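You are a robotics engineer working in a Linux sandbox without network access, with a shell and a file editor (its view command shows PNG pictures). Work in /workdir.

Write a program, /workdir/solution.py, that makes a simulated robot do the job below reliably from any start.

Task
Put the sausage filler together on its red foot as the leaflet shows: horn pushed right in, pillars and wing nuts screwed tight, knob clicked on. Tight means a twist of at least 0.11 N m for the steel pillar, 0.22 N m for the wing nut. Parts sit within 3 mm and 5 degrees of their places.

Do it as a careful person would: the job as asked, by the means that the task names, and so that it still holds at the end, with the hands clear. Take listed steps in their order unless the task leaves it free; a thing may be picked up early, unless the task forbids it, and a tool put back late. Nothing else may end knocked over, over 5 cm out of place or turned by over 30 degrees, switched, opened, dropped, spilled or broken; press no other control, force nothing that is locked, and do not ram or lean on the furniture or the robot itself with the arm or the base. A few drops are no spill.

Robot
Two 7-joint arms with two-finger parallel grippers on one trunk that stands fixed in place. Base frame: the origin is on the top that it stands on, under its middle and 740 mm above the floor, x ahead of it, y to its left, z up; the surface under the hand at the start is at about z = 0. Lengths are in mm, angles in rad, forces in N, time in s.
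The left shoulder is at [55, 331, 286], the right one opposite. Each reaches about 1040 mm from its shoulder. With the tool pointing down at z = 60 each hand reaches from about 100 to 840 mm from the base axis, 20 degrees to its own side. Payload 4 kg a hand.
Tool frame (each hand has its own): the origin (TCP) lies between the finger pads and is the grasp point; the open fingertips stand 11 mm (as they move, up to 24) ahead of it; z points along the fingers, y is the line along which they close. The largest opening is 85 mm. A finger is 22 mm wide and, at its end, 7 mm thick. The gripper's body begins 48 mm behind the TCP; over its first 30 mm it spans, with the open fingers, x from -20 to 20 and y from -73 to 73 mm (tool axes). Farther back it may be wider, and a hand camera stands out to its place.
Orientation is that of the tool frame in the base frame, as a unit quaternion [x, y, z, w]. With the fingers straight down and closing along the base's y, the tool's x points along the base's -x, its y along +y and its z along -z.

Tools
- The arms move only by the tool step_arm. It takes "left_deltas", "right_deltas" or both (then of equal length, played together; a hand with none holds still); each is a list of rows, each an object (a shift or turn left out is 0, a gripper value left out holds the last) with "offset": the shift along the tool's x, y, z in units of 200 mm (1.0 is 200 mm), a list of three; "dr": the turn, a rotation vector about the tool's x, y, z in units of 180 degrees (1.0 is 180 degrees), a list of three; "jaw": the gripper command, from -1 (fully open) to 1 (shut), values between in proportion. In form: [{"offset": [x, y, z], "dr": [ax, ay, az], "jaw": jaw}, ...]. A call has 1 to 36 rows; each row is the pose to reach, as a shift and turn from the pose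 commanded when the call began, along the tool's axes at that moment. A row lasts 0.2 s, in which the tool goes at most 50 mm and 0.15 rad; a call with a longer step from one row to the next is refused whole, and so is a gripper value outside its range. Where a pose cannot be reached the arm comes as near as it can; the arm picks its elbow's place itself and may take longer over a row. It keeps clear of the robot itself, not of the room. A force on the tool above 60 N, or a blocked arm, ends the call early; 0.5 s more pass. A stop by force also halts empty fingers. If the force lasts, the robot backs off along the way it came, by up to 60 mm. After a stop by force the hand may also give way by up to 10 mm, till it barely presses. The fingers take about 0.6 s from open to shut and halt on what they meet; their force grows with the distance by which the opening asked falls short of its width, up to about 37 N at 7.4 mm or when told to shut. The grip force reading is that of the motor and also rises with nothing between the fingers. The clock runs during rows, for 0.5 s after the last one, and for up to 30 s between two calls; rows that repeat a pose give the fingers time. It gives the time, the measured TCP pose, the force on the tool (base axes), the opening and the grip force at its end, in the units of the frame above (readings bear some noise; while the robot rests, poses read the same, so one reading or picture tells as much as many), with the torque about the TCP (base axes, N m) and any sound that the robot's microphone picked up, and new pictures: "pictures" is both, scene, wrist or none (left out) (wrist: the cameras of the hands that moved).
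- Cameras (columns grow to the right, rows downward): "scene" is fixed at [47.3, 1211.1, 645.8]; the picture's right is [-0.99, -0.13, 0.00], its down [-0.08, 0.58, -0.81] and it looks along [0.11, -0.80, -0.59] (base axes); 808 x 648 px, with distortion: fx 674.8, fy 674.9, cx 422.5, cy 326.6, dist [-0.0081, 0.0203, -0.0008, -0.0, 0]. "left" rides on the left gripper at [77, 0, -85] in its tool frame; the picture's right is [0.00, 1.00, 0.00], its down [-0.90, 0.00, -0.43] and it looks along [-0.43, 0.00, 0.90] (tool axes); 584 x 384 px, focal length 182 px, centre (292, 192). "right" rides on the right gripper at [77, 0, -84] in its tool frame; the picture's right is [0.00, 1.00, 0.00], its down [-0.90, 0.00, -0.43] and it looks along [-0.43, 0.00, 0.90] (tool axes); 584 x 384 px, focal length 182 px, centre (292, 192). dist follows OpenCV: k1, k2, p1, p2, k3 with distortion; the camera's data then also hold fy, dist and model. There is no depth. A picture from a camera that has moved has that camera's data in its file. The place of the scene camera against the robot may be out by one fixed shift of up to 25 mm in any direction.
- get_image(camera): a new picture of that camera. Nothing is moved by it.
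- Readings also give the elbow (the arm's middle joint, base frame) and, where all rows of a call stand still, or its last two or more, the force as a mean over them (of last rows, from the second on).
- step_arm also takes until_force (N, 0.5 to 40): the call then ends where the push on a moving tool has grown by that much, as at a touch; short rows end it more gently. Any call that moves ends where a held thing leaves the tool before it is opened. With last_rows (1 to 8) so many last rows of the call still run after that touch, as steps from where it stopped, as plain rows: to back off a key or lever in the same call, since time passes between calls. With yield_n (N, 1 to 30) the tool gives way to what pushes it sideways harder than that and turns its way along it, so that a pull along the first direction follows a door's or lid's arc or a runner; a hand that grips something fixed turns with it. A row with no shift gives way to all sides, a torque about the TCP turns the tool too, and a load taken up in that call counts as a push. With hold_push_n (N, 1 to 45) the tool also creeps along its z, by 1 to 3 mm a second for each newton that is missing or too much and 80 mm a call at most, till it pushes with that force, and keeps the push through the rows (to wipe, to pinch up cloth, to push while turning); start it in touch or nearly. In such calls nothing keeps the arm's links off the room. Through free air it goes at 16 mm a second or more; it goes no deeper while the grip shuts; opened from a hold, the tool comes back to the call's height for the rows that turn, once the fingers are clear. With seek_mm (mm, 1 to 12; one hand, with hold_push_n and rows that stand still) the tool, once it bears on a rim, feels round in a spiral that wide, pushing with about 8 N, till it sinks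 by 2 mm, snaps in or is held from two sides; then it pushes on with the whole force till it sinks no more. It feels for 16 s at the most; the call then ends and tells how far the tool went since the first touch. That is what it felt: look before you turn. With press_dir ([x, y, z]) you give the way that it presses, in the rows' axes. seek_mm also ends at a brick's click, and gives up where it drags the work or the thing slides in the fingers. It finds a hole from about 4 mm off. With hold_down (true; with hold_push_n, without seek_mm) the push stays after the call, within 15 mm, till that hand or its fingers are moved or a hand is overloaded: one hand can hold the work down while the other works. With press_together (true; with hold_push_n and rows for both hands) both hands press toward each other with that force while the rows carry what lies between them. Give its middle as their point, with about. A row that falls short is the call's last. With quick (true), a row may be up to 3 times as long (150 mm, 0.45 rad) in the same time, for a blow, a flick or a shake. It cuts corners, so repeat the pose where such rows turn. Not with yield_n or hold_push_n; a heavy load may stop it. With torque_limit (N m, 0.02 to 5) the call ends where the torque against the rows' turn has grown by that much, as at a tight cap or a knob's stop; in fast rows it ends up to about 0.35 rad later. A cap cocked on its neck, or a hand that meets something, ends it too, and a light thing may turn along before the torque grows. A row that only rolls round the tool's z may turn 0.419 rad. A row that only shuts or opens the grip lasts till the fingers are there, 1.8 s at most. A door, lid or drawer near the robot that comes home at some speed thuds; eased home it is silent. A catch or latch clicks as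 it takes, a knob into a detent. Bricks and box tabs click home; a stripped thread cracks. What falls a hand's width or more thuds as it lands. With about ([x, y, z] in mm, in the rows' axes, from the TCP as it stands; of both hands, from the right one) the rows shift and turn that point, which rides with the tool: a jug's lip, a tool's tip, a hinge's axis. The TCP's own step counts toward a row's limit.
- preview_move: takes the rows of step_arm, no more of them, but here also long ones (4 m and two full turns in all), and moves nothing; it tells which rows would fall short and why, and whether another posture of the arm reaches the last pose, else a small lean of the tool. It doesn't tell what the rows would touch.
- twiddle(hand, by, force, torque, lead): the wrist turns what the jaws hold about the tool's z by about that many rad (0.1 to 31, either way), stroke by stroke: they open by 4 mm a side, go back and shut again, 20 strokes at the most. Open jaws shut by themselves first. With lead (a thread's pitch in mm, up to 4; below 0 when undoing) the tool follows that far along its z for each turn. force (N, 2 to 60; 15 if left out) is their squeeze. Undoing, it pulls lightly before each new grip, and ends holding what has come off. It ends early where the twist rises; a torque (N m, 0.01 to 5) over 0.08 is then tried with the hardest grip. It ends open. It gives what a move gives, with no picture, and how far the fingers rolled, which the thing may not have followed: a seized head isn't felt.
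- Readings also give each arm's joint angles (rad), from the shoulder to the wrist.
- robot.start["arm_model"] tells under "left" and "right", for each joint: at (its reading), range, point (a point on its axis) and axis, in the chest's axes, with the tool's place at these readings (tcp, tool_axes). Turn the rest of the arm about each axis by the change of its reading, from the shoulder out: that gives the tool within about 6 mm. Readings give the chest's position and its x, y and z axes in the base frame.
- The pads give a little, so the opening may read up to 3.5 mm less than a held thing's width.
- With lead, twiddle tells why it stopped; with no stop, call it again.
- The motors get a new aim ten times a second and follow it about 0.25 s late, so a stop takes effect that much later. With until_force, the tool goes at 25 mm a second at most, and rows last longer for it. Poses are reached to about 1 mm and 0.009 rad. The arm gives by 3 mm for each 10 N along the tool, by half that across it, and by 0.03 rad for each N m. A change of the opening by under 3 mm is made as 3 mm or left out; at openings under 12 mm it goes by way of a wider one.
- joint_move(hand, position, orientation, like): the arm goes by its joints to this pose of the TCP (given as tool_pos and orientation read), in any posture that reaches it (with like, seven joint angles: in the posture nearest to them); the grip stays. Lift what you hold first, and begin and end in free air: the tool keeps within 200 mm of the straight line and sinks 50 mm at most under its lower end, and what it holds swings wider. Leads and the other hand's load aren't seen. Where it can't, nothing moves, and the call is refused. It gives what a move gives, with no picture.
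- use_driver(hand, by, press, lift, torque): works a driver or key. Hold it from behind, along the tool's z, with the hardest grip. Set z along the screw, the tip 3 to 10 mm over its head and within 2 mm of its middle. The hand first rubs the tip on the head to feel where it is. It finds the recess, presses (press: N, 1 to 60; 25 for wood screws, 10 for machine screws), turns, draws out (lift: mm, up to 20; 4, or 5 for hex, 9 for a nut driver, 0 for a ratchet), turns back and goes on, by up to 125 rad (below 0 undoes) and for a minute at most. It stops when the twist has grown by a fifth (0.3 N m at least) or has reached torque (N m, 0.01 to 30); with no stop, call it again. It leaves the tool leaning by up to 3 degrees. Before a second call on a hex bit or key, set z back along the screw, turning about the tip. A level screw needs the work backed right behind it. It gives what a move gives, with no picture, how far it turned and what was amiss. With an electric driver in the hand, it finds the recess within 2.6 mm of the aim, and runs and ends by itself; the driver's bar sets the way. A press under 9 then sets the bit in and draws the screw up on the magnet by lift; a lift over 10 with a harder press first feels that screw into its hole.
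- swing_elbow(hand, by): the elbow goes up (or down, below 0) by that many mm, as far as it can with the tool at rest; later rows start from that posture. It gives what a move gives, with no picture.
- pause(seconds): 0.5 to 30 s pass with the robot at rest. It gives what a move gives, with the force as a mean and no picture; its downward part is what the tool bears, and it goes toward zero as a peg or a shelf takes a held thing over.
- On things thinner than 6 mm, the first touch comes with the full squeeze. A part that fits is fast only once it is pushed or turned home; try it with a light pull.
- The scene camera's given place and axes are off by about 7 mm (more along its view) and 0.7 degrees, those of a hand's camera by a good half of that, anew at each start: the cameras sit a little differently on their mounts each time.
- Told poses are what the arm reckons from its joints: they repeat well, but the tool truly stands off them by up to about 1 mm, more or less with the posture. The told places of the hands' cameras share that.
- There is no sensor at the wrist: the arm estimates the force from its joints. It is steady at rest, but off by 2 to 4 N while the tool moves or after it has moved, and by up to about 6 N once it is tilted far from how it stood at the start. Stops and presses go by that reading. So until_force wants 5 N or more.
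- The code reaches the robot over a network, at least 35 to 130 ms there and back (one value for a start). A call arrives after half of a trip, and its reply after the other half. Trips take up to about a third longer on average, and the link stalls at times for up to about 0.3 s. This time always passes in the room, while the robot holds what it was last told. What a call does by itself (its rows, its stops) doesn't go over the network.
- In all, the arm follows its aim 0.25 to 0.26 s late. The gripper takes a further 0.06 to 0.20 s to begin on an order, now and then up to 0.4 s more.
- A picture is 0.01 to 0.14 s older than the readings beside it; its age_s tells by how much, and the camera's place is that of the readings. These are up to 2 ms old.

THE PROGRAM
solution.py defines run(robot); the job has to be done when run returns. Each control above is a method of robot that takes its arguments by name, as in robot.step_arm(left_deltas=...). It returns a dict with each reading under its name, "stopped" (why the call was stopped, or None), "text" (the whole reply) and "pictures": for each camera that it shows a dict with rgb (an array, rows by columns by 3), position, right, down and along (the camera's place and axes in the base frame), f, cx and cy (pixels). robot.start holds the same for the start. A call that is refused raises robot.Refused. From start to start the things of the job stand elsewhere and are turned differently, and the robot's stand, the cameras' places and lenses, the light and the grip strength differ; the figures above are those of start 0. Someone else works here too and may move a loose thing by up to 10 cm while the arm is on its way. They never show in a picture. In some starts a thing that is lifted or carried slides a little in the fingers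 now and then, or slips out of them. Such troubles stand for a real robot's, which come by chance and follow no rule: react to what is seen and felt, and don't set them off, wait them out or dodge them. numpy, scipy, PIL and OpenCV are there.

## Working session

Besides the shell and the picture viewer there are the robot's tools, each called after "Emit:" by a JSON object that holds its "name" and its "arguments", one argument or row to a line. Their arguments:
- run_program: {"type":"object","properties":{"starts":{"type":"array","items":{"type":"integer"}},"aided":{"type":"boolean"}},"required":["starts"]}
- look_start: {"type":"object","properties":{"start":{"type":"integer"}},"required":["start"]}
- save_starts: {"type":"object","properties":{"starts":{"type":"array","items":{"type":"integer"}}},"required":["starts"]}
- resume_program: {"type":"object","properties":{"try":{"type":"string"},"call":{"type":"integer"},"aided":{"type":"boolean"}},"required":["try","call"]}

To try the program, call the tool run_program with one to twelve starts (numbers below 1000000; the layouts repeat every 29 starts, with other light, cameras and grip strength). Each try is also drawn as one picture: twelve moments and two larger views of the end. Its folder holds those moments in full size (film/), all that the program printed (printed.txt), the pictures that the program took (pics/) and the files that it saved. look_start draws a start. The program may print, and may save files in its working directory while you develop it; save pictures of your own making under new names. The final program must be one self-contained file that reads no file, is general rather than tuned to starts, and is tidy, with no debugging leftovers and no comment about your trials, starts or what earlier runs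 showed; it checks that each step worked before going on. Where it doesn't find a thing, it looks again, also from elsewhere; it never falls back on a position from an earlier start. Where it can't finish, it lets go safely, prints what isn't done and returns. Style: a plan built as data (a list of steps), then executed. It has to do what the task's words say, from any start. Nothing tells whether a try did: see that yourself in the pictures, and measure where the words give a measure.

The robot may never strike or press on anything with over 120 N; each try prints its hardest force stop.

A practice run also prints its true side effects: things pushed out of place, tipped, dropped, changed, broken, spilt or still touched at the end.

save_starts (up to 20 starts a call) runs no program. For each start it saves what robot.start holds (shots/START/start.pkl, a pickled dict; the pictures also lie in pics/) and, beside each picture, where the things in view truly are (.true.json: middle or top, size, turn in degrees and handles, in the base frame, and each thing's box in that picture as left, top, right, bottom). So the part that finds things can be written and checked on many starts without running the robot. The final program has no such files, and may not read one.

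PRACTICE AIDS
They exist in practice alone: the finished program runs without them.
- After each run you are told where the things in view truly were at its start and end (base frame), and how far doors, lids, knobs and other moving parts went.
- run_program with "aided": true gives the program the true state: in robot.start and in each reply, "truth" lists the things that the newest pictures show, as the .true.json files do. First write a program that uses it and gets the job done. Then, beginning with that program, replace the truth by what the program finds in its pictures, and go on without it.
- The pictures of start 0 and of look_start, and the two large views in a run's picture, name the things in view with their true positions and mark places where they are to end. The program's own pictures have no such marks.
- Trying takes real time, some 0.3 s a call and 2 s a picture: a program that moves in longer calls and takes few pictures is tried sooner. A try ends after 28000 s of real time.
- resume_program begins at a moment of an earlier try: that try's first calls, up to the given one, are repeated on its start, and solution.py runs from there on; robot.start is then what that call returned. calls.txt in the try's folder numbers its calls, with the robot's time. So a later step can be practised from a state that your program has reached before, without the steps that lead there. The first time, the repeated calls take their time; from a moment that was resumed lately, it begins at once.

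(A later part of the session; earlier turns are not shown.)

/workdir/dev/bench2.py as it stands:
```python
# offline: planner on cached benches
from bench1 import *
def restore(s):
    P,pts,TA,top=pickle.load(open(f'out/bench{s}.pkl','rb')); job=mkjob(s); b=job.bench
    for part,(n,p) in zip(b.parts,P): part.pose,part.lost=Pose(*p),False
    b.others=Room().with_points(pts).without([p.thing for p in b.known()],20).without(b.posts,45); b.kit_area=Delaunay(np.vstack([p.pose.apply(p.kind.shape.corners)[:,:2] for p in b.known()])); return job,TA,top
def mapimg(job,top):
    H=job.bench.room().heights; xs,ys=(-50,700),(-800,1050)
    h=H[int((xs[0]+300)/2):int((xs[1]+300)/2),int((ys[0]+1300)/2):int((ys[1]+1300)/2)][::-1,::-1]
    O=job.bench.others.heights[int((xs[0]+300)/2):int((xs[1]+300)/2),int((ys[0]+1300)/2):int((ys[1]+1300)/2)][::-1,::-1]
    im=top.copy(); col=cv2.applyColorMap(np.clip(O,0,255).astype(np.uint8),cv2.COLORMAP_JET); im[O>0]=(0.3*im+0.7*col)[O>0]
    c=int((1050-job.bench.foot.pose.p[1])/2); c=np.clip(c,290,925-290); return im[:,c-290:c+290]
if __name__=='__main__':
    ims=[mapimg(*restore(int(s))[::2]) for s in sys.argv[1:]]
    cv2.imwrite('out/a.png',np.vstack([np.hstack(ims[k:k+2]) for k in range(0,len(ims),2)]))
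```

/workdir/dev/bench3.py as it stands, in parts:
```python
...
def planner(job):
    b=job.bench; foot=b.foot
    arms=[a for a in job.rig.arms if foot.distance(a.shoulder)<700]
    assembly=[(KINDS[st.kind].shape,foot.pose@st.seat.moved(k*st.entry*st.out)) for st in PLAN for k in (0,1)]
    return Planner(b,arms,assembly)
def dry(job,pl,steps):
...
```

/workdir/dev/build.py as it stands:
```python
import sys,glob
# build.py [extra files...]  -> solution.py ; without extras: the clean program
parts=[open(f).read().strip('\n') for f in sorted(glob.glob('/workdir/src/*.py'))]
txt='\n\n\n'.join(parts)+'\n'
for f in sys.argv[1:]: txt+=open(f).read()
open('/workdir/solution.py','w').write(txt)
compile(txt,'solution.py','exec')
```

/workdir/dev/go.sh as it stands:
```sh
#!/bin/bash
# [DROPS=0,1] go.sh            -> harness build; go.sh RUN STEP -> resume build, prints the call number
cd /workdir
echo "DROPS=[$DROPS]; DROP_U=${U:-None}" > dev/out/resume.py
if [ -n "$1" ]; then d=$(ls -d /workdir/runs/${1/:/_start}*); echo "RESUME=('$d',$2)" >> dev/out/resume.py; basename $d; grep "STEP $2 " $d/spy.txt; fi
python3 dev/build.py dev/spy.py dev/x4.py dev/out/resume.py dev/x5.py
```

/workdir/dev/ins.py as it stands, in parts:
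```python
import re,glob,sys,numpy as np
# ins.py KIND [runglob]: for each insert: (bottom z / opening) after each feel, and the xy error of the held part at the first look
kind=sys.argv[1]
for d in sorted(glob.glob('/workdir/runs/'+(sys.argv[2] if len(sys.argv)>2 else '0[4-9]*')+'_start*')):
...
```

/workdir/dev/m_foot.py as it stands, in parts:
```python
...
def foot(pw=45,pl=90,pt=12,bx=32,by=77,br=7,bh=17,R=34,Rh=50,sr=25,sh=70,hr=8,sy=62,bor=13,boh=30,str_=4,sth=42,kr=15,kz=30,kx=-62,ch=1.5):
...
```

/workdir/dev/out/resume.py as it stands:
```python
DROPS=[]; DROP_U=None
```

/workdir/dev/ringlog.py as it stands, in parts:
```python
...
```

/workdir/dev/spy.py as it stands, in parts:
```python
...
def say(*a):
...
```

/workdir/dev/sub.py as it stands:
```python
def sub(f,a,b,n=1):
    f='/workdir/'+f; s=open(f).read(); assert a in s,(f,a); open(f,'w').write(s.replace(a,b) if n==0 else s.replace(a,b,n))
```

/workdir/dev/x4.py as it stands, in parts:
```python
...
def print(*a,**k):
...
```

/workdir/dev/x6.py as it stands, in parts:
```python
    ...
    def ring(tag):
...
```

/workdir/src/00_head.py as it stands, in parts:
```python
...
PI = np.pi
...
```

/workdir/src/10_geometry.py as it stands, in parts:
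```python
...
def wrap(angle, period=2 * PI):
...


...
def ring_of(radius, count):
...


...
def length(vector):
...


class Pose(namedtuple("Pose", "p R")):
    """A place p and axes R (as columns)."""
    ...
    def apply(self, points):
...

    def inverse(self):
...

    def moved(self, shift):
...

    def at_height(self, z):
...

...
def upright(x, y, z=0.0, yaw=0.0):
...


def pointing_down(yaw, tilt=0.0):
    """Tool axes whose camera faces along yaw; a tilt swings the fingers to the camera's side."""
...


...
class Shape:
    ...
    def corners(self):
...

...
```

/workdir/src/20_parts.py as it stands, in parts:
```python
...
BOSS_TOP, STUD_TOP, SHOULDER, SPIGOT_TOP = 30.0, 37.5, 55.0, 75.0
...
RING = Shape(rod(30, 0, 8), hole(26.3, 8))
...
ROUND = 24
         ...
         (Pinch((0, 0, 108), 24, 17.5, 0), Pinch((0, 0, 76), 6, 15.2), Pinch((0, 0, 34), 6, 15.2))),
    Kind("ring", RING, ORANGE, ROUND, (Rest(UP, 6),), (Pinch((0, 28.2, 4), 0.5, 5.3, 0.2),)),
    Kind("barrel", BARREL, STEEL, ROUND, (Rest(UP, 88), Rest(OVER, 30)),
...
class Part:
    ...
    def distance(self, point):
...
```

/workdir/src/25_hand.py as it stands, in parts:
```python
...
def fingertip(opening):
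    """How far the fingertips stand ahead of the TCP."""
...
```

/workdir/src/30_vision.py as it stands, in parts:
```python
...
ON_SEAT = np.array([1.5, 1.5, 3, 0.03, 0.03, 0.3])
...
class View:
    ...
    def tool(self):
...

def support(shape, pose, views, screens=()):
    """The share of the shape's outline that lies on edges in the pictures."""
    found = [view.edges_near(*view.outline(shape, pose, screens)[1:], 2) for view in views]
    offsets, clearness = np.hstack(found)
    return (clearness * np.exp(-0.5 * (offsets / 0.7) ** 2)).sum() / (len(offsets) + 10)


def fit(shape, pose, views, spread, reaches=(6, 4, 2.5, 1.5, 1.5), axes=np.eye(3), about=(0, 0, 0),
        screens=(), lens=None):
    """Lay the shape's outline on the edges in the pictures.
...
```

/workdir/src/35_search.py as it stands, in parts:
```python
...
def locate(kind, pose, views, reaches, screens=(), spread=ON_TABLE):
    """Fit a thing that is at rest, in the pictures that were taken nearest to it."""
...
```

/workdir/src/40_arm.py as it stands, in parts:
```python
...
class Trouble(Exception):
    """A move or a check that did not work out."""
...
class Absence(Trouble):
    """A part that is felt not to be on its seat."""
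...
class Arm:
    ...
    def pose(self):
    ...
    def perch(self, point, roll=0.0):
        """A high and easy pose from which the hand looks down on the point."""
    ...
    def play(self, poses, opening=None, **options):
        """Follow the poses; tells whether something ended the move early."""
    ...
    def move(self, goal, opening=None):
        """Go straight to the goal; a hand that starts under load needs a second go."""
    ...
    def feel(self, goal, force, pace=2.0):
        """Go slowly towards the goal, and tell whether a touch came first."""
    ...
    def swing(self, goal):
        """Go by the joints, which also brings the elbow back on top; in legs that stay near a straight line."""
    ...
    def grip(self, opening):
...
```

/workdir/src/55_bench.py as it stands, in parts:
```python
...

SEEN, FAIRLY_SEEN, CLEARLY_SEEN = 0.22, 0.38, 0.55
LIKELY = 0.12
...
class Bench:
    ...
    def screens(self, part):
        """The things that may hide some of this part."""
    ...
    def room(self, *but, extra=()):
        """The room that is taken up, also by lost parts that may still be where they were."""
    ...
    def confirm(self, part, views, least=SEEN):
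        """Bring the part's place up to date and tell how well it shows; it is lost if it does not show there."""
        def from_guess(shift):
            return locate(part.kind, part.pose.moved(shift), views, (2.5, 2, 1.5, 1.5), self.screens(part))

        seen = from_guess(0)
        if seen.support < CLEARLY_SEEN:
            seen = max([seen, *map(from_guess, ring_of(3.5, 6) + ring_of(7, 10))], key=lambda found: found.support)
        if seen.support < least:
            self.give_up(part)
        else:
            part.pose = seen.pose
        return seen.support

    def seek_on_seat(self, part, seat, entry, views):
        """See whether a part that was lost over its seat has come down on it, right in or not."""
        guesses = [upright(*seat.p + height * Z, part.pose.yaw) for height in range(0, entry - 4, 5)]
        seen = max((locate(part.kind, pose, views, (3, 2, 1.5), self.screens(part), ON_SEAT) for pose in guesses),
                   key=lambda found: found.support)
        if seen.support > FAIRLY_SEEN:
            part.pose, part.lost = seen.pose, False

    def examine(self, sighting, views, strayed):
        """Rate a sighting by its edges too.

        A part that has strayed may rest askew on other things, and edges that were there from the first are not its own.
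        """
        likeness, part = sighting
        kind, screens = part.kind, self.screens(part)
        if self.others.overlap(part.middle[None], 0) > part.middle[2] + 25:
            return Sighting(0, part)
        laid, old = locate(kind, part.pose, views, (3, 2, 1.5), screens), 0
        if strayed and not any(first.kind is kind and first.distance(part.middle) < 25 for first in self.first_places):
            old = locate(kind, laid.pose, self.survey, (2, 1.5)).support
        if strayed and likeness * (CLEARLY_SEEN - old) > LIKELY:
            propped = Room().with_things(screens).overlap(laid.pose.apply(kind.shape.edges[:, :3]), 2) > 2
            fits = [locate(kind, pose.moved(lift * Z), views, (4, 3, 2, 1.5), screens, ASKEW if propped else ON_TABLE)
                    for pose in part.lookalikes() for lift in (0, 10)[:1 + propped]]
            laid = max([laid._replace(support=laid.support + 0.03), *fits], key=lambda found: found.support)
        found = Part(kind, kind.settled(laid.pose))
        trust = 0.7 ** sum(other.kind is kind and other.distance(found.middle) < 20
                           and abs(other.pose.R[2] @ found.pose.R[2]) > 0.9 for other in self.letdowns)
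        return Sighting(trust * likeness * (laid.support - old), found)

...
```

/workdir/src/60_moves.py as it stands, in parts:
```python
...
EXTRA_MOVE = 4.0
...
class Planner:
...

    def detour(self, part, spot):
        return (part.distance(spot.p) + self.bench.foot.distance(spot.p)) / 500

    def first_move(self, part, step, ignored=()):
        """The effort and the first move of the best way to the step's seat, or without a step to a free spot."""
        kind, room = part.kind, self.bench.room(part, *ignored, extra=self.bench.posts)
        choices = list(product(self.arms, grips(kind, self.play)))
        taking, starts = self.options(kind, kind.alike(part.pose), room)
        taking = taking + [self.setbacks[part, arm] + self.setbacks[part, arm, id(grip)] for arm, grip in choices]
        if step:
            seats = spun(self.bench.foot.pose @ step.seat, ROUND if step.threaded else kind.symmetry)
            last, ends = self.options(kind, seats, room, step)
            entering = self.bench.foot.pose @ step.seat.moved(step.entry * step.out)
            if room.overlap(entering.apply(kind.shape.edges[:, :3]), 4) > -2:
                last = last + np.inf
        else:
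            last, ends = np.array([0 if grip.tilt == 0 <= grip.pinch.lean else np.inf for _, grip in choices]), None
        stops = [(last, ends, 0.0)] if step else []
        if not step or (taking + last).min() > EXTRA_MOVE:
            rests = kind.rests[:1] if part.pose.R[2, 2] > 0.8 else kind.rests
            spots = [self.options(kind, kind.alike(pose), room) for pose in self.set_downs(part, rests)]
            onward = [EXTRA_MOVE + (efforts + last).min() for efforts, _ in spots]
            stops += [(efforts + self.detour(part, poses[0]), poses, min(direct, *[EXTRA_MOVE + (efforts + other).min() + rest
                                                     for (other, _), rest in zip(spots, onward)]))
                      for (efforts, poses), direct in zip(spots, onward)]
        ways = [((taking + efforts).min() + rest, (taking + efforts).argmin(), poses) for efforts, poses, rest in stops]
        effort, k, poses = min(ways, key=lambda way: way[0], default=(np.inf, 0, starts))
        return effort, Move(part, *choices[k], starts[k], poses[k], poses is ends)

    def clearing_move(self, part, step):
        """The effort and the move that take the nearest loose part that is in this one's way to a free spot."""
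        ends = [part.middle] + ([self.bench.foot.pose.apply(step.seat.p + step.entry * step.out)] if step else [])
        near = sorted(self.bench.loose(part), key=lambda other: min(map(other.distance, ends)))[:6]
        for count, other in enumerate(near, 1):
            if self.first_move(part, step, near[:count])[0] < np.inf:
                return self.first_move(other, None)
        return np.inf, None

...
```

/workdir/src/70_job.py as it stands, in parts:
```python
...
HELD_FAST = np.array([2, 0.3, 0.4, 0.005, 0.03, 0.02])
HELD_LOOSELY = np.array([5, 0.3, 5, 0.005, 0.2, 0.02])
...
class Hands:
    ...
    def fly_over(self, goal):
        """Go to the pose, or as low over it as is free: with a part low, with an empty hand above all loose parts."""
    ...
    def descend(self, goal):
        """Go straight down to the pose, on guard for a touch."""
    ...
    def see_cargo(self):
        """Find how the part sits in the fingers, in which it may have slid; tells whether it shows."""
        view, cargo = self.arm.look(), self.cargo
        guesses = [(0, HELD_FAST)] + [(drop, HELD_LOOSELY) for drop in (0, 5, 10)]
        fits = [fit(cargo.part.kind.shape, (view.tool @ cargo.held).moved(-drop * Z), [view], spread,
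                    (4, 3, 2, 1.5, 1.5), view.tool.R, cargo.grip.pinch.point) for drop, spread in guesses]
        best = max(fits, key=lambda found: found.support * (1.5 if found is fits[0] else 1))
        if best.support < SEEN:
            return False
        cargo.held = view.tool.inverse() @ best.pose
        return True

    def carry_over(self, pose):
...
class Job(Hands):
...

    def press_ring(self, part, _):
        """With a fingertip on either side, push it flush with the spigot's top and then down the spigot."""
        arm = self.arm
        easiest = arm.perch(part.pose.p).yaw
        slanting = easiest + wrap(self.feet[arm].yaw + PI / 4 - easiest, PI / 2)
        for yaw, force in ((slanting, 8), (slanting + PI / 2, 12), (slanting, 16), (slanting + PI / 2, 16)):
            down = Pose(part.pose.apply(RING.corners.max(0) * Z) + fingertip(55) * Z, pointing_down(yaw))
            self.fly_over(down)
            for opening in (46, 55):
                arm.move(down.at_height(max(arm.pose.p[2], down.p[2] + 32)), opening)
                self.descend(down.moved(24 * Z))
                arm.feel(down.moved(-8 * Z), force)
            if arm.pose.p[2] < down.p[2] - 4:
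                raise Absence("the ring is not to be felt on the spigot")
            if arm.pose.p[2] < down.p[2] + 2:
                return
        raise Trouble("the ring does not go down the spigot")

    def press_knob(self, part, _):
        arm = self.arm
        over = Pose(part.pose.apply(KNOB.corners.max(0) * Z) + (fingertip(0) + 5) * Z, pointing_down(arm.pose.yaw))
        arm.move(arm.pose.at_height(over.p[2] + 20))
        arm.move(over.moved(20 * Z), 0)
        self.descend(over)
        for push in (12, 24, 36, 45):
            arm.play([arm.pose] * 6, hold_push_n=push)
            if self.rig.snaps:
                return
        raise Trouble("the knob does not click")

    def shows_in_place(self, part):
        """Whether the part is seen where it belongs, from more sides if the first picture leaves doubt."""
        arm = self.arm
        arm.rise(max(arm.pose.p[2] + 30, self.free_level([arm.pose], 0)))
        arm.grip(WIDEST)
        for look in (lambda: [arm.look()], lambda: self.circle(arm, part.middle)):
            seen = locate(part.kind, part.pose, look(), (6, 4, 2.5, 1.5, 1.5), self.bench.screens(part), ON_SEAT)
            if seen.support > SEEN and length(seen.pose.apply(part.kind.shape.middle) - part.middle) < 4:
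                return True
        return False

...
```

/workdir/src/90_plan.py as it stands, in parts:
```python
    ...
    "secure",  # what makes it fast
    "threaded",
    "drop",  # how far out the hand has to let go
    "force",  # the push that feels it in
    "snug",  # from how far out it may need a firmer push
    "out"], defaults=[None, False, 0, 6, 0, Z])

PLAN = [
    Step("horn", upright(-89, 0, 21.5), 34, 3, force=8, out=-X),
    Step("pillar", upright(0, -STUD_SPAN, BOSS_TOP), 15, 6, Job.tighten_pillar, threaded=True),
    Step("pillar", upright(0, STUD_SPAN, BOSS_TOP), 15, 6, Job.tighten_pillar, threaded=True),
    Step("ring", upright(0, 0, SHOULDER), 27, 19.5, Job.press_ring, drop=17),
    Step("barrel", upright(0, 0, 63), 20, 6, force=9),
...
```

Emit:
{"name": "resume_program", "arguments": {
  "try": "053_start95",
  "call": 272,
  "aided": true
}}

```text
start 95: the program ran to its end; ended at 695 s after 6 calls; force stops 0; side effects: none; picture: runs/055_start95/film.png
truly, at the start (base frame, mm): orange seal ring middle [185.0, 217.0, 4.0], turned 114.0 degrees; steel barrel middle [298.0, 126.0, 45.0], turned -130.0 degrees; white piston middle [175.0, 122.0, 66.0], turned 133.0 degrees; red crossbar middle [145.0, 405.0, 7.0], turned 97.0 degrees; rubber buffer middle [524.0, 67.0, 7.0], turned -145.0 degrees; white filling horn middle [340.0, 647.0, 13.0], turned -119.0 degrees; steel pillar middle [272.0, 530.0, 88.0], turned -106.0 degrees; steel pillar middle [330.0, 514.0, 88.0], turned -106.0 degrees; wing nut middle [206.0, 609.0, 11.0], turned 125.0 degrees; wing nut middle [241.0, 710.0, 11.0], turned -30.0 degrees; wooden push knob middle [449.0, 155.0, 17.0], turned 152.0 degrees; white back panel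 middle [332.0, 825.0, 112.0], turned 90.0 degrees; clear front panel middle [372.0, 825.0, 112.0], turned 90.0 degrees; green resistor block middle [364.0, 4.0, 11.0], turned -87.0 degrees; blue link middle [302.0, 3.0, 8.0], turned -87.0 degrees; notched end panel middle [412.0, 825.0, 112.0], turned 90.0 degrees
truly, at the end (base frame, mm): orange seal ring middle [310.0, 370.0, 59.0], turned -140.0 degrees; steel barrel middle [298.0, 126.0, 45.0], turned -130.0 degrees; white piston middle [175.0, 122.0, 66.0], turned 133.0 degrees; red crossbar middle [410.0, 290.0, 7.0], turned -90.0 degrees; rubber buffer middle [524.0, 67.0, 7.0], turned -145.0 degrees; white filling horn middle [221.0, 370.0, 32.0], turned -90.0 degrees; steel pillar middle [310.0, 432.0, 102.0], turned 74.0 degrees; steel pillar middle [310.0, 308.0, 102.0], turned 15.0 degrees; wing nut middle [206.0, 609.0, 11.0], turned 125.0 degrees; wooden push knob middle [449.0, 155.0, 17.0], turned 152.0 degrees; pillar block middle [301.0, 522.0, 13.0], turned -16.0 degrees; sausage filler leaflet middle [544.0, 471.0, 133.0], turned -81.0 degrees; green resistor block middle [364.0, 4.0, 11.0], turned -87.0 degrees; blue link middle [302.0, 3.0, 8.0], turned -87.0 degrees; blue link middle [240.0, 5.0, 8.0], turned -94.0 degrees; clear front panel middle [372.0, 825.0, 112.0], turned 90.0 degrees
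at [337.6 376.7  99.6] 5.3 [([311.0, 370.0, 76.0], 1)]
released [337.5 376.7  99.7] 16.8 [([310.0, 370.0, 59.0], 0)]
```

```bash
cd /workdir; cat > dev/out/exp.py <<'E'
def go():
    arm.feel(arm.pose.moved(-30*Z),6)
    low=arm.pose; out=(low.p-C)*(1,1,0); out/=length(out)
    arm.move(low.moved(6*Z)); arm.move(low.moved(2*Z-0.5*out)); say(low.p); ring('at')
    arm.grip(17)
    if ring('released'): return
    arm.move(low.moved(14*Z)); ring('raised')
    arm.move(Pose(C+34.5*out,low.R).at_height(low.p[2]+14),0)
    for f in (6,10,16):
        arm.feel(arm.pose.at_height(low.p[2]-14),f)
        if ring(f'shut press {f}'): return
        arm.move(arm.pose.at_height(low.p[2]+14))
    arm.move(Pose(C+30*out,low.R).at_height(low.p[2]+14),0)
    arm.feel(arm.pose.at_height(low.p[2]-14),6); ring('on it')
    arm.play([arm.pose.moved(k*out) for k in (0,1,2,3,4,5,5)],hold_push_n=8)
    if ring('dragged'): return
go()
E
```

```text
(no output)
```

Emit:
{"name": "resume_program", "arguments": {
  "try": "053_start95",
  "call": 272,
  "aided": true
}}

```text
start 95: the program ran to its end; ended at 695 s after 6 calls; force stops 0; side effects: none; picture: runs/056_start95/film.png
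truly, at the start (base frame, mm): orange seal ring middle [185.0, 217.0, 4.0], turned 114.0 degrees; steel barrel middle [298.0, 126.0, 45.0], turned -130.0 degrees; white piston middle [175.0, 122.0, 66.0], turned 133.0 degrees; red crossbar middle [145.0, 405.0, 7.0], turned 97.0 degrees; rubber buffer middle [524.0, 67.0, 7.0], turned -145.0 degrees; white filling horn middle [340.0, 647.0, 13.0], turned -119.0 degrees; steel pillar middle [272.0, 530.0, 88.0], turned -106.0 degrees; steel pillar middle [330.0, 514.0, 88.0], turned -106.0 degrees; wing nut middle [206.0, 609.0, 11.0], turned 125.0 degrees; wing nut middle [241.0, 710.0, 11.0], turned -30.0 degrees; wooden push knob middle [449.0, 155.0, 17.0], turned 152.0 degrees; white back panel middle [332.0, 825.0, 112.0], turned 90.0 degrees; clear front panel middle [372.0, 825.0, 112.0], turned 90.0 degrees; green resistor block middle [364.0, 4.0, 11.0], turned -87.0 degrees; blue link middle [302.0, 3.0, 8.0], turned -87.0 degrees; notched end panel middle [412.0, 825.0, 112.0], turned 90.0 degrees
truly, at the end (base frame, mm): orange seal ring middle [309.0, 370.0, 59.0], turned -138.0 degrees; steel barrel middle [298.0, 126.0, 45.0], turned -130.0 degrees; white piston middle [175.0, 122.0, 66.0], turned 133.0 degrees; red crossbar middle [410.0, 290.0, 7.0], turned -90.0 degrees; rubber buffer middle [524.0, 67.0, 7.0], turned -145.0 degrees; white filling horn middle [221.0, 370.0, 32.0], turned -90.0 degrees; steel pillar middle [310.0, 432.0, 102.0], turned 74.0 degrees; steel pillar middle [310.0, 308.0, 102.0], turned 15.0 degrees; wing nut middle [206.0, 609.0, 11.0], turned 125.0 degrees; wooden push knob middle [449.0, 155.0, 17.0], turned 152.0 degrees; pillar block middle [301.0, 522.0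, 13.0], turned -16.0 degrees; sausage filler leaflet middle [544.0, 471.0, 133.0], turned -81.0 degrees; green resistor block middle [364.0, 4.0, 11.0], turned -87.0 degrees; blue link middle [302.0, 3.0, 8.0], turned -87.0 degrees; blue link middle [240.0, 5.0, 8.0], turned -94.0 degrees; clear front panel middle [372.0, 825.0, 112.0], turned 90.0 degrees
[337.7 376.6  99.5]
at [337.6 376.7 100.6] 5.3 [([311.0, 370.0, 77.0], 1)]
released [337.6 376.7 100.7] 16.8 [([309.0, 370.0, 59.0], 0)]
```

```bash
cd /workdir; sed -i 's/arm.move(low.moved(6\*Z)); arm.move(low.moved(2\*Z-0.5\*out)); say(low.p); ring(.at.)/arm.move(low.moved(12*Z-4*out)); arm.move(low.moved(12*Z-1.5*out)); arm.feel(arm.pose.moved(-30*Z),6); say(low.p); ring("at")/' dev/out/exp.py; sed -n 4p dev/out/exp.py
```

```text
    arm.move(low.moved(12*Z-4*out)); arm.move(low.moved(12*Z-1.5*out)); arm.feel(arm.pose.moved(-30*Z),6); say(low.p); ring("at")
```

Emit:
{"name": "resume_program", "arguments": {
  "try": "053_start95",
  "call": 272,
  "aided": true
}}

```text
start 95: the program ran to its end; ended at 697 s after 7 calls; force stops 0; side effects: none; picture: runs/057_start95/film.png
truly, at the start (base frame, mm): orange seal ring middle [185.0, 217.0, 4.0], turned 114.0 degrees; steel barrel middle [298.0, 126.0, 45.0], turned -130.0 degrees; white piston middle [175.0, 122.0, 66.0], turned 133.0 degrees; red crossbar middle [145.0, 405.0, 7.0], turned 97.0 degrees; rubber buffer middle [524.0, 67.0, 7.0], turned -145.0 degrees; white filling horn middle [340.0, 647.0, 13.0], turned -119.0 degrees; steel pillar middle [272.0, 530.0, 88.0], turned -106.0 degrees; steel pillar middle [330.0, 514.0, 88.0], turned -106.0 degrees; wing nut middle [206.0, 609.0, 11.0], turned 125.0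 degrees; wing nut middle [241.0, 710.0, 11.0], turned -30.0 degrees; wooden push knob middle [449.0, 155.0, 17.0], turned 152.0 degrees; white back panel middle [332.0, 825.0, 112.0], turned 90.0 degrees; clear front panel middle [372.0, 825.0, 112.0], turned 90.0 degrees; green resistor block middle [364.0, 4.0, 11.0], turned -87.0 degrees; blue link middle [302.0, 3.0, 8.0], turned -87.0 degrees; notched end panel middle [412.0, 825.0, 112.0], turned 90.0 degrees
truly, at the end (base frame, mm): orange seal ring middle [311.0, 370.0, 59.0], turned -142.0 degrees; steel barrel middle [298.0, 126.0, 45.0], turned -130.0 degrees; white piston middle [175.0, 122.0, 66.0], turned 133.0 degrees; red crossbar middle [410.0, 290.0, 7.0], turned -90.0 degrees; rubber buffer middle [524.0, 67.0, 7.0], turned -145.0 degrees; white filling horn middle [221.0, 370.0, 32.0], turned -90.0 degrees; steel pillar middle [310.0, 432.0, 102.0], turned 74.0 degrees; steel pillar middle [310.0, 308.0, 102.0], turned 15.0 degrees; wing nut middle [206.0, 609.0, 11.0], turned 125.0 degrees; wooden push knob middle [449.0, 155.0, 17.0], turned 152.0 degrees; pillar block middle [301.0, 522.0, 13.0], turned -16.0 degrees; sausage filler leaflet middle [544.0, 471.0, 133.0], turned -81.0 degrees; green resistor block middle [364.0, 4.0, 11.0], turned -87.0 degrees; blue link middle [302.0, 3.0, 8.0], turned -87.0 degrees; blue link middle [240.0, 5.0, 8.0], turned -94.0 degrees; clear front panel middle [372.0, 825.0, 112.0], turned 90.0 degrees
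[337.6 376.8  99.5]
at [336.3 377.   99.6] 5.3 [([310.0, 370.0, 76.0], 1)]
released [336.3 377.   99.7] 16.8 [([311.0, 370.0, 59.0], 0)]
```

```bash
cd /workdir; cat > dev/out/exp.py <<'E'
def go():
    low=arm.pose; out=(low.p-C)*(1,1,0); out/=length(out)
    arm.grip(17)
    if ring('released'): return
    arm.move(low.moved(14*Z)); ring('raised')
    arm.move(Pose(C+34.5*out,low.R).at_height(low.p[2]+14),0)
    for f in (6,10,16):
        arm.feel(arm.pose.at_height(low.p[2]-14),f)
        if ring(f'shut press {f}'): return
        arm.move(arm.pose.at_height(low.p[2]+14))
    arm.move(Pose(C+30*out,low.R).at_height(low.p[2]+14),0)
    arm.feel(arm.pose.at_height(low.p[2]-14),6); ring('on it')
    arm.play([arm.pose.moved(k*out) for k in (0,1,2,3,4,5,5)],hold_push_n=8)
    if ring('dragged'): return
go()
E
```

```text
(no output)
```

Emit:
{"name": "resume_program", "arguments": {
  "try": "053_start95",
  "call": 274,
  "aided": true
}}

```text
start 95: the program ran to its end; ended at 714 s after 19 calls; force stops 0; side effects: none; picture: runs/058_start95/film.png
truly, at the start (base frame, mm): orange seal ring middle [185.0, 217.0, 4.0], turned 114.0 degrees; steel barrel middle [298.0, 126.0, 45.0], turned -130.0 degrees; white piston middle [175.0, 122.0, 66.0], turned 133.0 degrees; red crossbar middle [145.0, 405.0, 7.0], turned 97.0 degrees; rubber buffer middle [524.0, 67.0, 7.0], turned -145.0 degrees; white filling horn middle [340.0, 647.0, 13.0], turned -119.0 degrees; steel pillar middle [272.0, 530.0, 88.0], turned -106.0 degrees; steel pillar middle [330.0, 514.0, 88.0], turned -106.0 degrees; wing nut middle [206.0, 609.0, 11.0], turned 125.0 degrees; wing nut middle [241.0, 710.0, 11.0], turned -30.0 degrees; wooden push knob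 middle [449.0, 155.0, 17.0], turned 152.0 degrees; white back panel middle [332.0, 825.0, 112.0], turned 90.0 degrees; clear front panel middle [372.0, 825.0, 112.0], turned 90.0 degrees; green resistor block middle [364.0, 4.0, 11.0], turned -87.0 degrees; blue link middle [302.0, 3.0, 8.0], turned -87.0 degrees; notched end panel middle [412.0, 825.0, 112.0], turned 90.0 degrees
truly, at the end (base frame, mm): orange seal ring middle [311.0, 370.0, 70.0], turned -142.0 degrees; steel barrel middle [298.0, 126.0, 45.0], turned -130.0 degrees; white piston middle [175.0, 122.0, 66.0], turned 133.0 degrees; red crossbar middle [410.0, 290.0, 7.0], turned -90.0 degrees; rubber buffer middle [524.0, 67.0, 7.0], turned -145.0 degrees; white filling horn middle [221.0, 370.0, 32.0], turned -90.0 degrees; steel pillar middle [310.0, 432.0, 102.0], turned 74.0 degrees; steel pillar middle [310.0, 308.0, 102.0], turned 15.0 degrees; wing nut middle [206.0, 609.0, 11.0], turned 125.0 degrees; wooden push knob middle [449.0, 155.0, 17.0], turned 152.0 degrees; pillar block middle [301.0, 522.0, 13.0], turned -16.0 degrees; sausage filler leaflet middle [544.0, 471.0, 133.0], turned -81.0 degrees; green resistor block middle [364.0, 4.0, 11.0], turned -87.0 degrees; blue link middle [302.0, 3.0, 8.0], turned -87.0 degrees; blue link middle [240.0, 5.0, 8.0], turned -94.0 degrees; white back panel middle [332.0, 825.0, 112.0], turned 90.0 degrees
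released [337.9 376.5  99.5] 16.8 [([311.0, 370.0, 70.0], 14)]
raised [338.1 375.9 113.6] 16.8 [([311.0, 370.0, 70.0], 14)]
shut press 6 [344.9 379.1  91.1] 0.0 [([311.0, 370.0, 70.0], 14)]
shut press 10 [346.6 378.9  87.3] 0.0 [([311.0, 370.0, 70.0], 14)]
shut press 16 [346.7 379.   87.5] 0.0 [([311.0, 370.0, 70.0], 14)]
on it [341.4 376.7  92.9] 0.0 [([311.0, 370.0, 70.0], 14)]
dragged [345.9 378.3  89.9] 0.0 [([311.0, 370.0, 70.0], 14)]
```

```bash
cd /workdir; cat > dev/out/exp.py <<'E'
def go():
    low=arm.pose; out=(low.p-C)*(1,1,0); out/=length(out)
    arm.move(low.moved(16*Z))
    mid=Pose(C,low.R).at_height(low.p[2]+16)
    arm.move(mid,46)
    for f in (6,12):
        arm.feel(mid.moved(-30*Z),f); say('tip',arm.pose.p[2]-fingertip(arm.opening))
        if ring(f'46 press {f}'): return
        arm.move(mid)
    arm.feel(mid.moved(-30*Z),6)
    arm.play([arm.pose]*3,hold_push_n=8); say('tip',arm.pose.p[2]-fingertip(arm.opening))
    if ring('held 8'): return
    arm.play([arm.pose]*5,51,hold_push_n=8); say('tip',arm.pose.p[2]-fingertip(arm.opening))
    if ring('spread 51'): return
    arm.play([arm.pose]*5,55,hold_push_n=8); say('tip',arm.pose.p[2]-fingertip(arm.opening))
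    if ring('spread 55'): return
go()
E
```

```text
(no output)
```

Emit:
{"name": "resume_program", "arguments": {
  "try": "053_start95",
  "call": 274,
  "aided": true
}}

```text
start 95: the program ran to its end; ended at 709 s after 15 calls; force stops 0; side effects: wj seal is still touched; picture: runs/059_start95/film.png
truly, at the start (base frame, mm): orange seal ring middle [185.0, 217.0, 4.0], turned 114.0 degrees; steel barrel middle [298.0, 126.0, 45.0], turned -130.0 degrees; white piston middle [175.0, 122.0, 66.0], turned 133.0 degrees; red crossbar middle [145.0, 405.0, 7.0], turned 97.0 degrees; rubber buffer middle [524.0, 67.0, 7.0], turned -145.0 degrees; white filling horn middle [340.0, 647.0, 13.0], turned -119.0 degrees; steel pillar middle [272.0, 530.0, 88.0], turned -106.0 degrees; steel pillar middle [330.0, 514.0, 88.0], turned -106.0 degrees; wing nut middle [206.0, 609.0, 11.0], turned 125.0 degrees; wing nut middle [241.0, 710.0, 11.0], turned -30.0 degrees; wooden push knob middle [449.0, 155.0, 17.0], turned 152.0 degrees; white back panel middle [332.0, 825.0, 112.0], turned 90.0 degrees; clear front panel middle [372.0, 825.0, 112.0], turned 90.0 degrees; green resistor block middle [364.0, 4.0, 11.0], turned -87.0 degrees; blue link middle [302.0, 3.0, 8.0], turned -87.0 degrees; notched end panel middle [412.0, 825.0, 112.0], turned 90.0 degrees
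truly, at the end (base frame, mm): orange seal ring middle [310.0, 370.0, 59.0], turned -144.0 degrees; steel barrel middle [298.0, 126.0, 45.0], turned -130.0 degrees; white piston middle [175.0, 122.0, 66.0], turned 133.0 degrees; red crossbar middle [410.0, 290.0, 7.0], turned -90.0 degrees; rubber buffer middle [524.0, 67.0, 7.0], turned -145.0 degrees; white filling horn middle [221.0, 370.0, 32.0], turned -90.0 degrees; steel pillar middle [310.0, 432.0, 102.0], turned 74.0 degrees; steel pillar middle [310.0, 308.0, 102.0], turned 15.0 degrees; wing nut middle [206.0, 609.0, 11.0], turned 125.0 degrees; wooden push knob middle [449.0, 155.0, 17.0], turned 152.0 degrees; pillar block middle [301.0, 522.0, 13.0], turned -16.0 degrees; sausage filler leaflet middle [544.0, 471.0, 133.0], turned -81.0 degrees; blue link middle [302.0, 3.0, 8.0], turned -87.0 degrees; green resistor block middle [364.0, 4.0, 11.0], turned -87.0 degrees; blue link middle [240.0, 5.0, 8.0], turned -94.0 degrees
tip 80.70128441880487
46 press 6 [311.7 370.3 102.2] 46.0 [([311.0, 370.0, 70.0], 14)]
tip 80.60128441880488
46 press 12 [311.2 370.3 102.1] 46.0 [([311.0, 370.0, 70.0], 13)]
tip 77.90128441880489
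held 8 [310.  370.7  99.4] 46.0 [([310.0, 370.0, 69.0], 11)]
tip 71.98491350375343
spread 51 [310.2 371.2  92.6] 51.3 [([310.0, 370.0, 67.0], 8)]
tip 62.63071442590871
spread 55 [310.7 370.9  82.4] 55.7 [([310.0, 370.0, 59.0], 0)]
```

```bash
cd /workdir; cat > dev/out/exp.py <<'E'
def go():
    low=arm.pose
    arm.move(low.moved(100*Z))
    yaw=low.yaw+wrap(PI/4-low.yaw,PI/2); yaw-=np.sign(yaw-low.yaw)*PI/2; say(np.degrees([low.yaw,yaw]))
    mid=Pose(C,pointing_down(yaw)).at_height(low.p[2]+100)
    arm.swing(mid); arm.move(mid,46); arm.move(mid.moved(-88*Z))
    arm.feel(mid.moved(-130*Z),6); say('tip',arm.pose.p[2]-fingertip(arm.opening))
    for w in (46,51,55):
        arm.play([arm.pose]*8,w,hold_push_n=9); say('tip',arm.pose.p[2]-fingertip(arm.opening))
        ring(f'held {w}')
    arm.grip(66); arm.move(arm.pose.moved(60*Z)); ring('up')
go()
E
```

```text
(no output)
```

Emit:
{"name": "resume_program", "arguments": {
  "try": "053_start95",
  "call": 274,
  "aided": true
}}

```text
start 95: the program ran to its end; ended at 712 s after 14 calls; force stops 0; side effects: none; picture: runs/060_start95/film.png
truly, at the start (base frame, mm): orange seal ring middle [185.0, 217.0, 4.0], turned 114.0 degrees; steel barrel middle [298.0, 126.0, 45.0], turned -130.0 degrees; white piston middle [175.0, 122.0, 66.0], turned 133.0 degrees; red crossbar middle [145.0, 405.0, 7.0], turned 97.0 degrees; rubber buffer middle [524.0, 67.0, 7.0], turned -145.0 degrees; white filling horn middle [340.0, 647.0, 13.0], turned -119.0 degrees; steel pillar middle [272.0, 530.0, 88.0], turned -106.0 degrees; steel pillar middle [330.0, 514.0, 88.0], turned -106.0 degrees; wing nut middle [206.0, 609.0, 11.0], turned 125.0 degrees; wing nut middle [241.0, 710.0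, 11.0], turned -30.0 degrees; wooden push knob middle [449.0, 155.0, 17.0], turned 152.0 degrees; white back panel middle [332.0, 825.0, 112.0], turned 90.0 degrees; clear front panel middle [372.0, 825.0, 112.0], turned 90.0 degrees; green resistor block middle [364.0, 4.0, 11.0], turned -87.0 degrees; blue link middle [302.0, 3.0, 8.0], turned -87.0 degrees; notched end panel middle [412.0, 825.0, 112.0], turned 90.0 degrees
truly, at the end (base frame, mm): orange seal ring middle [311.0, 370.0, 70.0], turned -141.0 degrees; steel barrel middle [298.0, 126.0, 45.0], turned -130.0 degrees; white piston middle [175.0, 122.0, 66.0], turned 133.0 degrees; red crossbar middle [410.0, 290.0, 7.0], turned -90.0 degrees; rubber buffer middle [524.0, 67.0, 7.0], turned -145.0 degrees; white filling horn middle [221.0, 370.0, 32.0], turned -90.0 degrees; steel pillar middle [310.0, 432.0, 102.0], turned 74.0 degrees; steel pillar middle [310.0, 308.0, 102.0], turned 15.0 degrees; wing nut middle [206.0, 609.0, 11.0], turned 125.0 degrees; wooden push knob middle [449.0, 155.0, 17.0], turned 152.0 degrees; pillar block middle [301.0, 522.0, 13.0], turned -16.0 degrees; sausage filler leaflet middle [544.0, 471.0, 133.0], turned -81.0 degrees; blue link middle [302.0, 3.0, 8.0], turned -87.0 degrees; green resistor block middle [364.0, 4.0, 11.0], turned -87.0 degrees; blue link middle [240.0, 5.0, 8.0], turned -94.0 degrees
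[ -75.05 -135.  ]
tip 80.50128441880489
tip 76.77851986577359
held 46 [309.6 370.9  98.2] 46.5 [([311.0, 370.0, 70.0], 14)]
tip 76.0211095672932
held 51 [310.4 370.6  96.6] 51.5 [([311.0, 370.0, 70.0], 14)]
tip 73.9307144259087
held 55 [309.9 371.   93.7] 55.7 [([311.0, 370.0, 70.0], 13)]
up [310.6 370.2 151.2] 66.5 [([311.0, 370.0, 70.0], 13)]
```

```bash
cd /workdir; cat > dev/p.py <<'E'
from sub import sub
s=open('src/70_job.py').read()
a=s.index('    def press_ring'); b=s.index('    def press_knob')
s=s[:a]+'''    def press_ring(self, part, _):
        """Push it down the spigot with a fingertip on either side, first on the line along which it was held."""
        arm = self.arm
        held = arm.pose.yaw - wrap(arm.pose.yaw - self.feet[arm].yaw - PI / 4, PI / 2)
        across = held + np.copysign(PI / 2, wrap(arm.perch(part.pose.p).yaw - held))
        for force, yaw in product((9, 16), (held, across)):
            down = Pose(part.pose.apply(RING.corners.max(0) * Z) + fingertip(55) * Z, pointing_down(yaw))
            self.fly_over(down)
            arm.move(down.at_height(arm.pose.p[2]), 46)
            self.descend(down.moved(26 * Z))
            arm.feel(down, 6)
            for opening in (46, 51, 55):
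                arm.play([down.at_height(arm.pose.p[2])] * 6, opening, hold_push_n=force)
            short = arm.pose.p[2] - down.p[2]
            arm.grip(66)
            if short < -4:
                raise Absence("the ring is not to be felt on the spigot")
            if short < 2:
                return
        raise Trouble("the ring does not go down the spigot")

'''+s[b:]
open('src/70_job.py','w').write(s)
sub('src/70_job.py','''        guesses = [(0, HELD_FAST)] + [(drop, HELD_LOOSELY) for drop in (0, 5, 10)]
        fits = [fit(cargo.part.kind.shape, (view.tool @ cargo.held).moved(-drop * Z), [view], spread,
                    (4, 3, 2, 1.5, 1.5), view.tool.R, cargo.grip.pinch.point) for drop, spread in guesses]
        best = max(fits, key=lambda found: found.support * (1.5 if found is fits[0] else 1))
        if best.support < SEEN:
            return False
        cargo.held = view.tool.inverse() @ best.pose
        return True
''','''
        def from_guess(drop, spread=HELD_LOOSELY):
            return fit(cargo.part.kind.shape, (view.tool @ cargo.held).moved(-drop * Z), [view], spread,
                       (4, 3, 2, 1.5, 1.5), view.tool.R, cargo.grip.pinch.point)

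        fast, slid = from_guess(0, HELD_FAST), best_of(map(from_guess, (0, 5, 10)))
        seen = slid if slid.support > max(CLEARLY_SEEN, 1.35 * fast.support) else fast
        if seen.support > FAINTLY_SEEN:
            cargo.held = view.tool.inverse() @ seen.pose
        return max(fast.support, slid.support) > SEEN * 0.8
''')
sub('src/70_job.py','if seen.support > FAINTLY_SEEN:\n            cargo.held','if seen.support > SEEN:\n            cargo.held')
sub('src/70_job.py','return max(fast.support, slid.support) > SEEN * 0.8','return best_of([fast, slid]).support > SEEN')
sub('src/70_job.py','if seen.support > SEEN and length(','if seen.support > FAIRLY_SEEN and length(')
sub('src/55_bench.py','0.22, 0.38, 0.55','0.22, 0.35, 0.55')
sub('src/55_bench.py','''            seen = max([seen, *map(from_guess, ring_of(3.5, 6) + ring_of(7, 10))], key=lambda found: found.support)
''','''            seen = best_of([seen, *map(from_guess, ring_of(3.5, 6) + ring_of(7, 10))])
''')
sub('src/55_bench.py','''        seen = max((locate(part.kind, pose, views, (3, 2, 1.5), self.screens(part), ON_SEAT) for pose in guesses),
                   key=lambda found: found.support)
''','''        seen = best_of(locate(part.kind, pose, views, (3, 2, 1.5), self.screens(part), ON_SEAT) for pose in guesses)
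''')
sub('src/55_bench.py','''            laid = max([laid._replace(support=laid.support + 0.03), *fits], key=lambda found: found.support)
''','''            laid = best_of([laid._replace(support=laid.support + 0.03), *fits])
''')
sub('src/30_vision.py','''def support(shape''','''def best_of(fits):
    return max(fits, key=lambda found: found.support)


def support(shape''')
sub('src/20_parts.py','0.5, 5.3, 0.2)','0.5, 5.3, 0)')
sub('src/60_moves.py','ROUND if step.threaded else kind.symmetry','step.ways or kind.symmetry')
sub('src/90_plan.py','''    "threaded",
''','''    "threaded",
    "ways",  # in how many positions round its axis it may go on, if not in all that look alike
''')
sub('src/90_plan.py','[None, False, 0, 6, 0, Z]','[None, False, 0, 0, 6, 0, Z]')
s=open('src/90_plan.py').read()
s=s.replace('threaded=True)','threaded=True, ways=ROUND)').replace('upright(0, 0, SHOULDER), 27, 19.5, Job.press_ring, drop=17','upright(0, 0, SHOULDER, PI / 4), 27, 19.5, Job.press_ring, ways=4, drop=17').replace('snug=33','snug=32')
open('src/90_plan.py','w').write(s)
E
PYTHONPATH=dev python3 dev/p.py
dev/go.sh; python3 -c "import solution"; sed -n 1,200p dev/bench3.py | head -40
```

```text
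from bench2 import *
def planner(job):
    b=job.bench; foot=b.foot
    arms=[a for a in job.rig.arms if foot.distance(a.shoulder)<700]
    assembly=[(KINDS[st.kind].shape,foot.pose@st.seat.moved(k*st.entry*st.out)) for st in PLAN for k in (0,1)]
    return Planner(b,arms,assembly)
def dry(job,pl,steps):
    out=[]
    for st in steps:
        for _ in range(5):
            try: m=pl.next_move(st)
            except Trouble as e: out.append(f'!!{st.kind}:{e}'); return out
            room=job.bench.room(m.part,extra=job.bench.posts)
            e1=pl.effort(m.arm,m.grip,m.start,room); e2=pl.effort(m.arm,m.grip,m.end,room,st if m.fits else None)
            if not m.fits or e1>0.7 or e2>1.1: out.append(f"{'' if m.fits else 'SHIFT '}{m.part.kind.name}/{m.arm.side[0]}{round(np.degrees(m.grip.tilt)) or ''} {e1:.1f}+{e2:.1f}"+('' if m.fits else f' {m.start.p[:2].round()}->{m.end.p[:2].round()}'))
            m.part.pose=m.end; m.part.fitted=m.fits
            if m.fits: break
        else: out.append('!!loop'); return out
    return out
if __name__=='__main__':
  for s in STARTS[int(sys.argv[1]):int(sys.argv[2])]:
    job,TA,top=restore(s); pl=planner(job); t0=time.time()
    print(s%29,[a.side[0] for a in pl.arms],'; '.join(dry(job,pl,PLAN)),f't={time.time()-t0:.0f}',flush=True)
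```

```bash
cd /workdir; python3 dev/build.py; cd dev; (timeout 560 python3 bench3.py 0 15 > out/b3a.txt 2>&1 &) ; timeout 560 python3 bench3.py 15 29 > out/b3b.txt 2>&1; sleep 15; cat out/b3a.txt out/b3b.txt | python3 -c "
import sys,re
for l in sys.stdin:
    p=l.split(';'); print(l.split()[0],[re.sub(r'^.*\] (?=\D)','',x).strip() for x in p if 'ring' in x or '!!' in x], l.count('SHIFT'), l.split()[-1])
"
```

```text
0 ['SHIFT ring/l30 3.1+1.9 [115. 222.]->[430. 240.]', 'ring/l 0.7+1.2'] 1 t=17
1 ['SHIFT ring/r15 2.4+1.1 [ -1. 122.]->[200. 252.]', 'ring/r 0.7+1.0'] 3 t=46
2 ['ring/l 3.1+1.0'] 1 t=29
3 ['SHIFT ring/l15 2.5+1.1 [217. 245.]->[410. 341.]', 'ring/l 0.9+1.9'] 2 t=16
4 ['SHIFT ring/l22 3.2+1.4 [197. 291.]->[410. 250.]', 'ring/l 0.8+1.9'] 3 t=21
5 ['SHIFT ring/l15 1.5+1.1 [ 163. -337.]->[ 200. -100.]', 'ring/l 0.7+1.0'] 2 t=19
6 ['ring/l 0.7+1.0'] 4 t=59
7 ['ring/l 0.8+1.0'] 1 t=30
8 ['SHIFT ring/l22 2.7+1.4 [186. 217.]->[370. 210.]', 'ring/l 1.1+1.9'] 2 t=10
9 ['ring/l 0.7+1.1'] 3 t=36
10 ['SHIFT ring/l22 2.5+1.4 [115. 179.]->[310. 610.]', 'ring/l 0.7+1.9'] 4 t=17
11 ['SHIFT ring/l15 2.2+1.1 [166. 167.]->[420. 330.]', 'ring/l 0.8+1.9'] 3 t=19
15 ['SHIFT ring/r22 2.6+1.4 [ 176. -432.]->[ 410. -219.]', 'ring/r 0.7+1.1'] 1 t=26
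16 ['SHIFT ring/r22 2.6+1.4 [ 164. -448.]->[220. -30.]', 'ring/l 0.7+1.0'] 3 t=27
17 ['ring/l 0.9+1.0'] 2 t=29
18 ['ring/l 1.1+1.0'] 1 t=16
19 ['ring/l 0.7+1.0'] 0 t=33
20 ['ring/r 0.7+1.0'] 4 t=47
21 ['SHIFT ring/r7 1.3+0.8 [104.  16.]->[370.  10.]', 'ring/l 0.7+1.0'] 2 t=40
22 ['SHIFT ring/l15 1.2+1.1 [288. 234.]->[430. 429.]', 'ring/l 0.7+1.2'] 1 t=14
23 ['ring/l 0.7+1.0'] 1 t=18
24 ['ring/r 1.8+1.0'] 2 t=27
25 ['ring/l 2.1+1.0'] 1 t=23
26 ['ring/l 0.7+1.0'] 3 t=40
27 ['ring/l 1.1+1.0'] 1 t=30
```

```bash
cd /workdir; sleep 45; pgrep -fa bench3; tail -n 3 dev/out/b3a.txt | cut -c1-260; tail -n 1 dev/out/b3b.txt | cut -c1-260; dev/go.sh
```

```text
20663 timeout 560 python3 bench3.py 0 15
11 ['l'] SHIFT crossbar/l30 4.7+2.6 [203. 449.]->[330. 180.]; horn/l22 2.0+6.5; SHIFT ring/l15 2.2+1.1 [166. 167.]->[420. 330.]; ring/l 0.8+1.9; barrel/l15 1.3+0.8; piston/l30 2.3+3.3; crossbar/l7 0.5+1.5; SHIFT nut/l7 1.2+0.1 [348. 674.]->[290. 620.]; buffer/
12 ['l', 'r'] SHIFT barrel/r7 0.1+0.1 [125.  58.]->[200. -10.]; SHIFT barrel/r 0.0+0.0 [200. -10.]->[200. 150.]; SHIFT barrel/r 0.0+0.0 [200. 150.]->[240. 240.]; horn/l15 2.5+4.2; ring/l 0.7+1.0; crossbar/r22 2.7+3.1; SHIFT nut/r30 1.4+1.1 [263. 396.]->[430.  
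13 ['l', 'r'] SHIFT buffer/l 1.0+0.0 [ 225. -129.]->[210. -60.]; SHIFT horn/r7 1.6+0.6 [320. 108.]->[420. -90.]; horn/l 0.3+1.3; ring/r 2.2+1.0; nut/r 3.0+0.3 t=32
27 ['l', 'r'] SHIFT buffer/l 0.0+0.0 [ 200. -187.]->[ 200. -110.]; horn/l7 0.7+3.5; ring/l 1.1+1.0; crossbar/l7 0.1+1.3 t=30
```

```bash
cd /workdir; pkill -f bench3; python3 dev/build.py; cd dev; cat > t9.py <<'E'
from bench3 import *
s=[s for s in STARTS if s%29==12][0]
job,TA,top=restore(s); pl=planner(job); b=job.bench
print([(p.kind.name,p.pose.p[:2].round().tolist()) for p in b.parts])
cm=pl.clearing_move
def c(part,step):
    r=cm(part,step); print('  clearing for',part.kind.name,step and step.kind,r[0]); return r
pl.clearing_move=c
um=pl.unblocked_move
def u(parts,step): print('  unblocked',parts[0].kind.name,step and step.kind); return um(parts,step)
pl.unblocked_move=u
print(dry(job,pl,PLAN[:1]))
E
python3 t9.py
```

```text
[('foot', [310.0, 70.0]), ('block', [370.0, 232.0]), ('horn', [259.0, 335.0]), ('pillar', [341.0, 227.0]), ('pillar', [399.0, 237.0]), ('ring', [144.0, -86.0]), ('barrel', [125.0, 58.0]), ('piston', [254.0, -111.0]), ('crossbar', [167.0, 294.0]), ('nut', [263.0, 396.0]), ('nut', [515.0, 368.0]), ('buffer', [327.0, -99.0]), ('knob', [377.0, -191.0])]
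  unblocked horn horn
  clearing for horn horn 4.599035992439176
  unblocked horn horn
  clearing for horn horn 4.579887023058252
  unblocked horn horn
  clearing for horn horn 4.559123195697983
  unblocked horn horn
['SHIFT barrel/r7 0.1+0.1 [125.  58.]->[200. -10.]', 'SHIFT barrel/r 0.0+0.0 [200. -10.]->[200. 150.]', 'SHIFT barrel/r 0.0+0.0 [200. 150.]->[240. 240.]', 'horn/l15 2.5+4.2']
```

```bash
cd /workdir; cat > dev/p.py <<'E'
from sub import sub
sub('src/60_moves.py','''    def detour(self, part, spot):
        return (part.distance(spot.p) + self.bench.foot.distance(spot.p)) / 500

    def first_move(self, part, step, ignored=()):
''','''    def detour(self, part, spot, shunned):
        """What counts against a spot: a long way round, and being near points where the hand will need room."""
        nearness = sum(max(0, 170 - length((spot.p - point)[:2])) for point in shunned)
        return (part.distance(spot.p) + self.bench.foot.distance(spot.p)) / 500 + nearness / 40

    def first_move(self, part, step, ignored=(), shunned=()):
''')
sub('src/60_moves.py','''            stops += [(efforts + self.detour(part, poses[0]), poses, min(direct, *[EXTRA_MOVE + (efforts + other).min() + rest
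                                                     for (other, _), rest in zip(spots, onward)]))
                      for (efforts, poses), direct in zip(spots, onward)]
''','''            for (efforts, poses), direct in zip(spots, onward):
                relayed = [EXTRA_MOVE + (efforts + other).min() + rest for (other, _), rest in zip(spots, onward)]
                stops.append((efforts + self.detour(part, poses[0], shunned), poses, min(direct, *relayed)))
''')
sub('src/60_moves.py','return self.first_move(other, None)','return self.first_move(other, None, shunned=ends)')
E
PYTHONPATH=dev python3 dev/p.py; python3 dev/build.py; cd dev; python3 t9.py | tail -1; cd ..; dev/go.sh
```

```text
['SHIFT barrel/r7 0.1+0.1 [125.  58.]->[420. 120.]', 'horn/l15 2.5+4.2']
```

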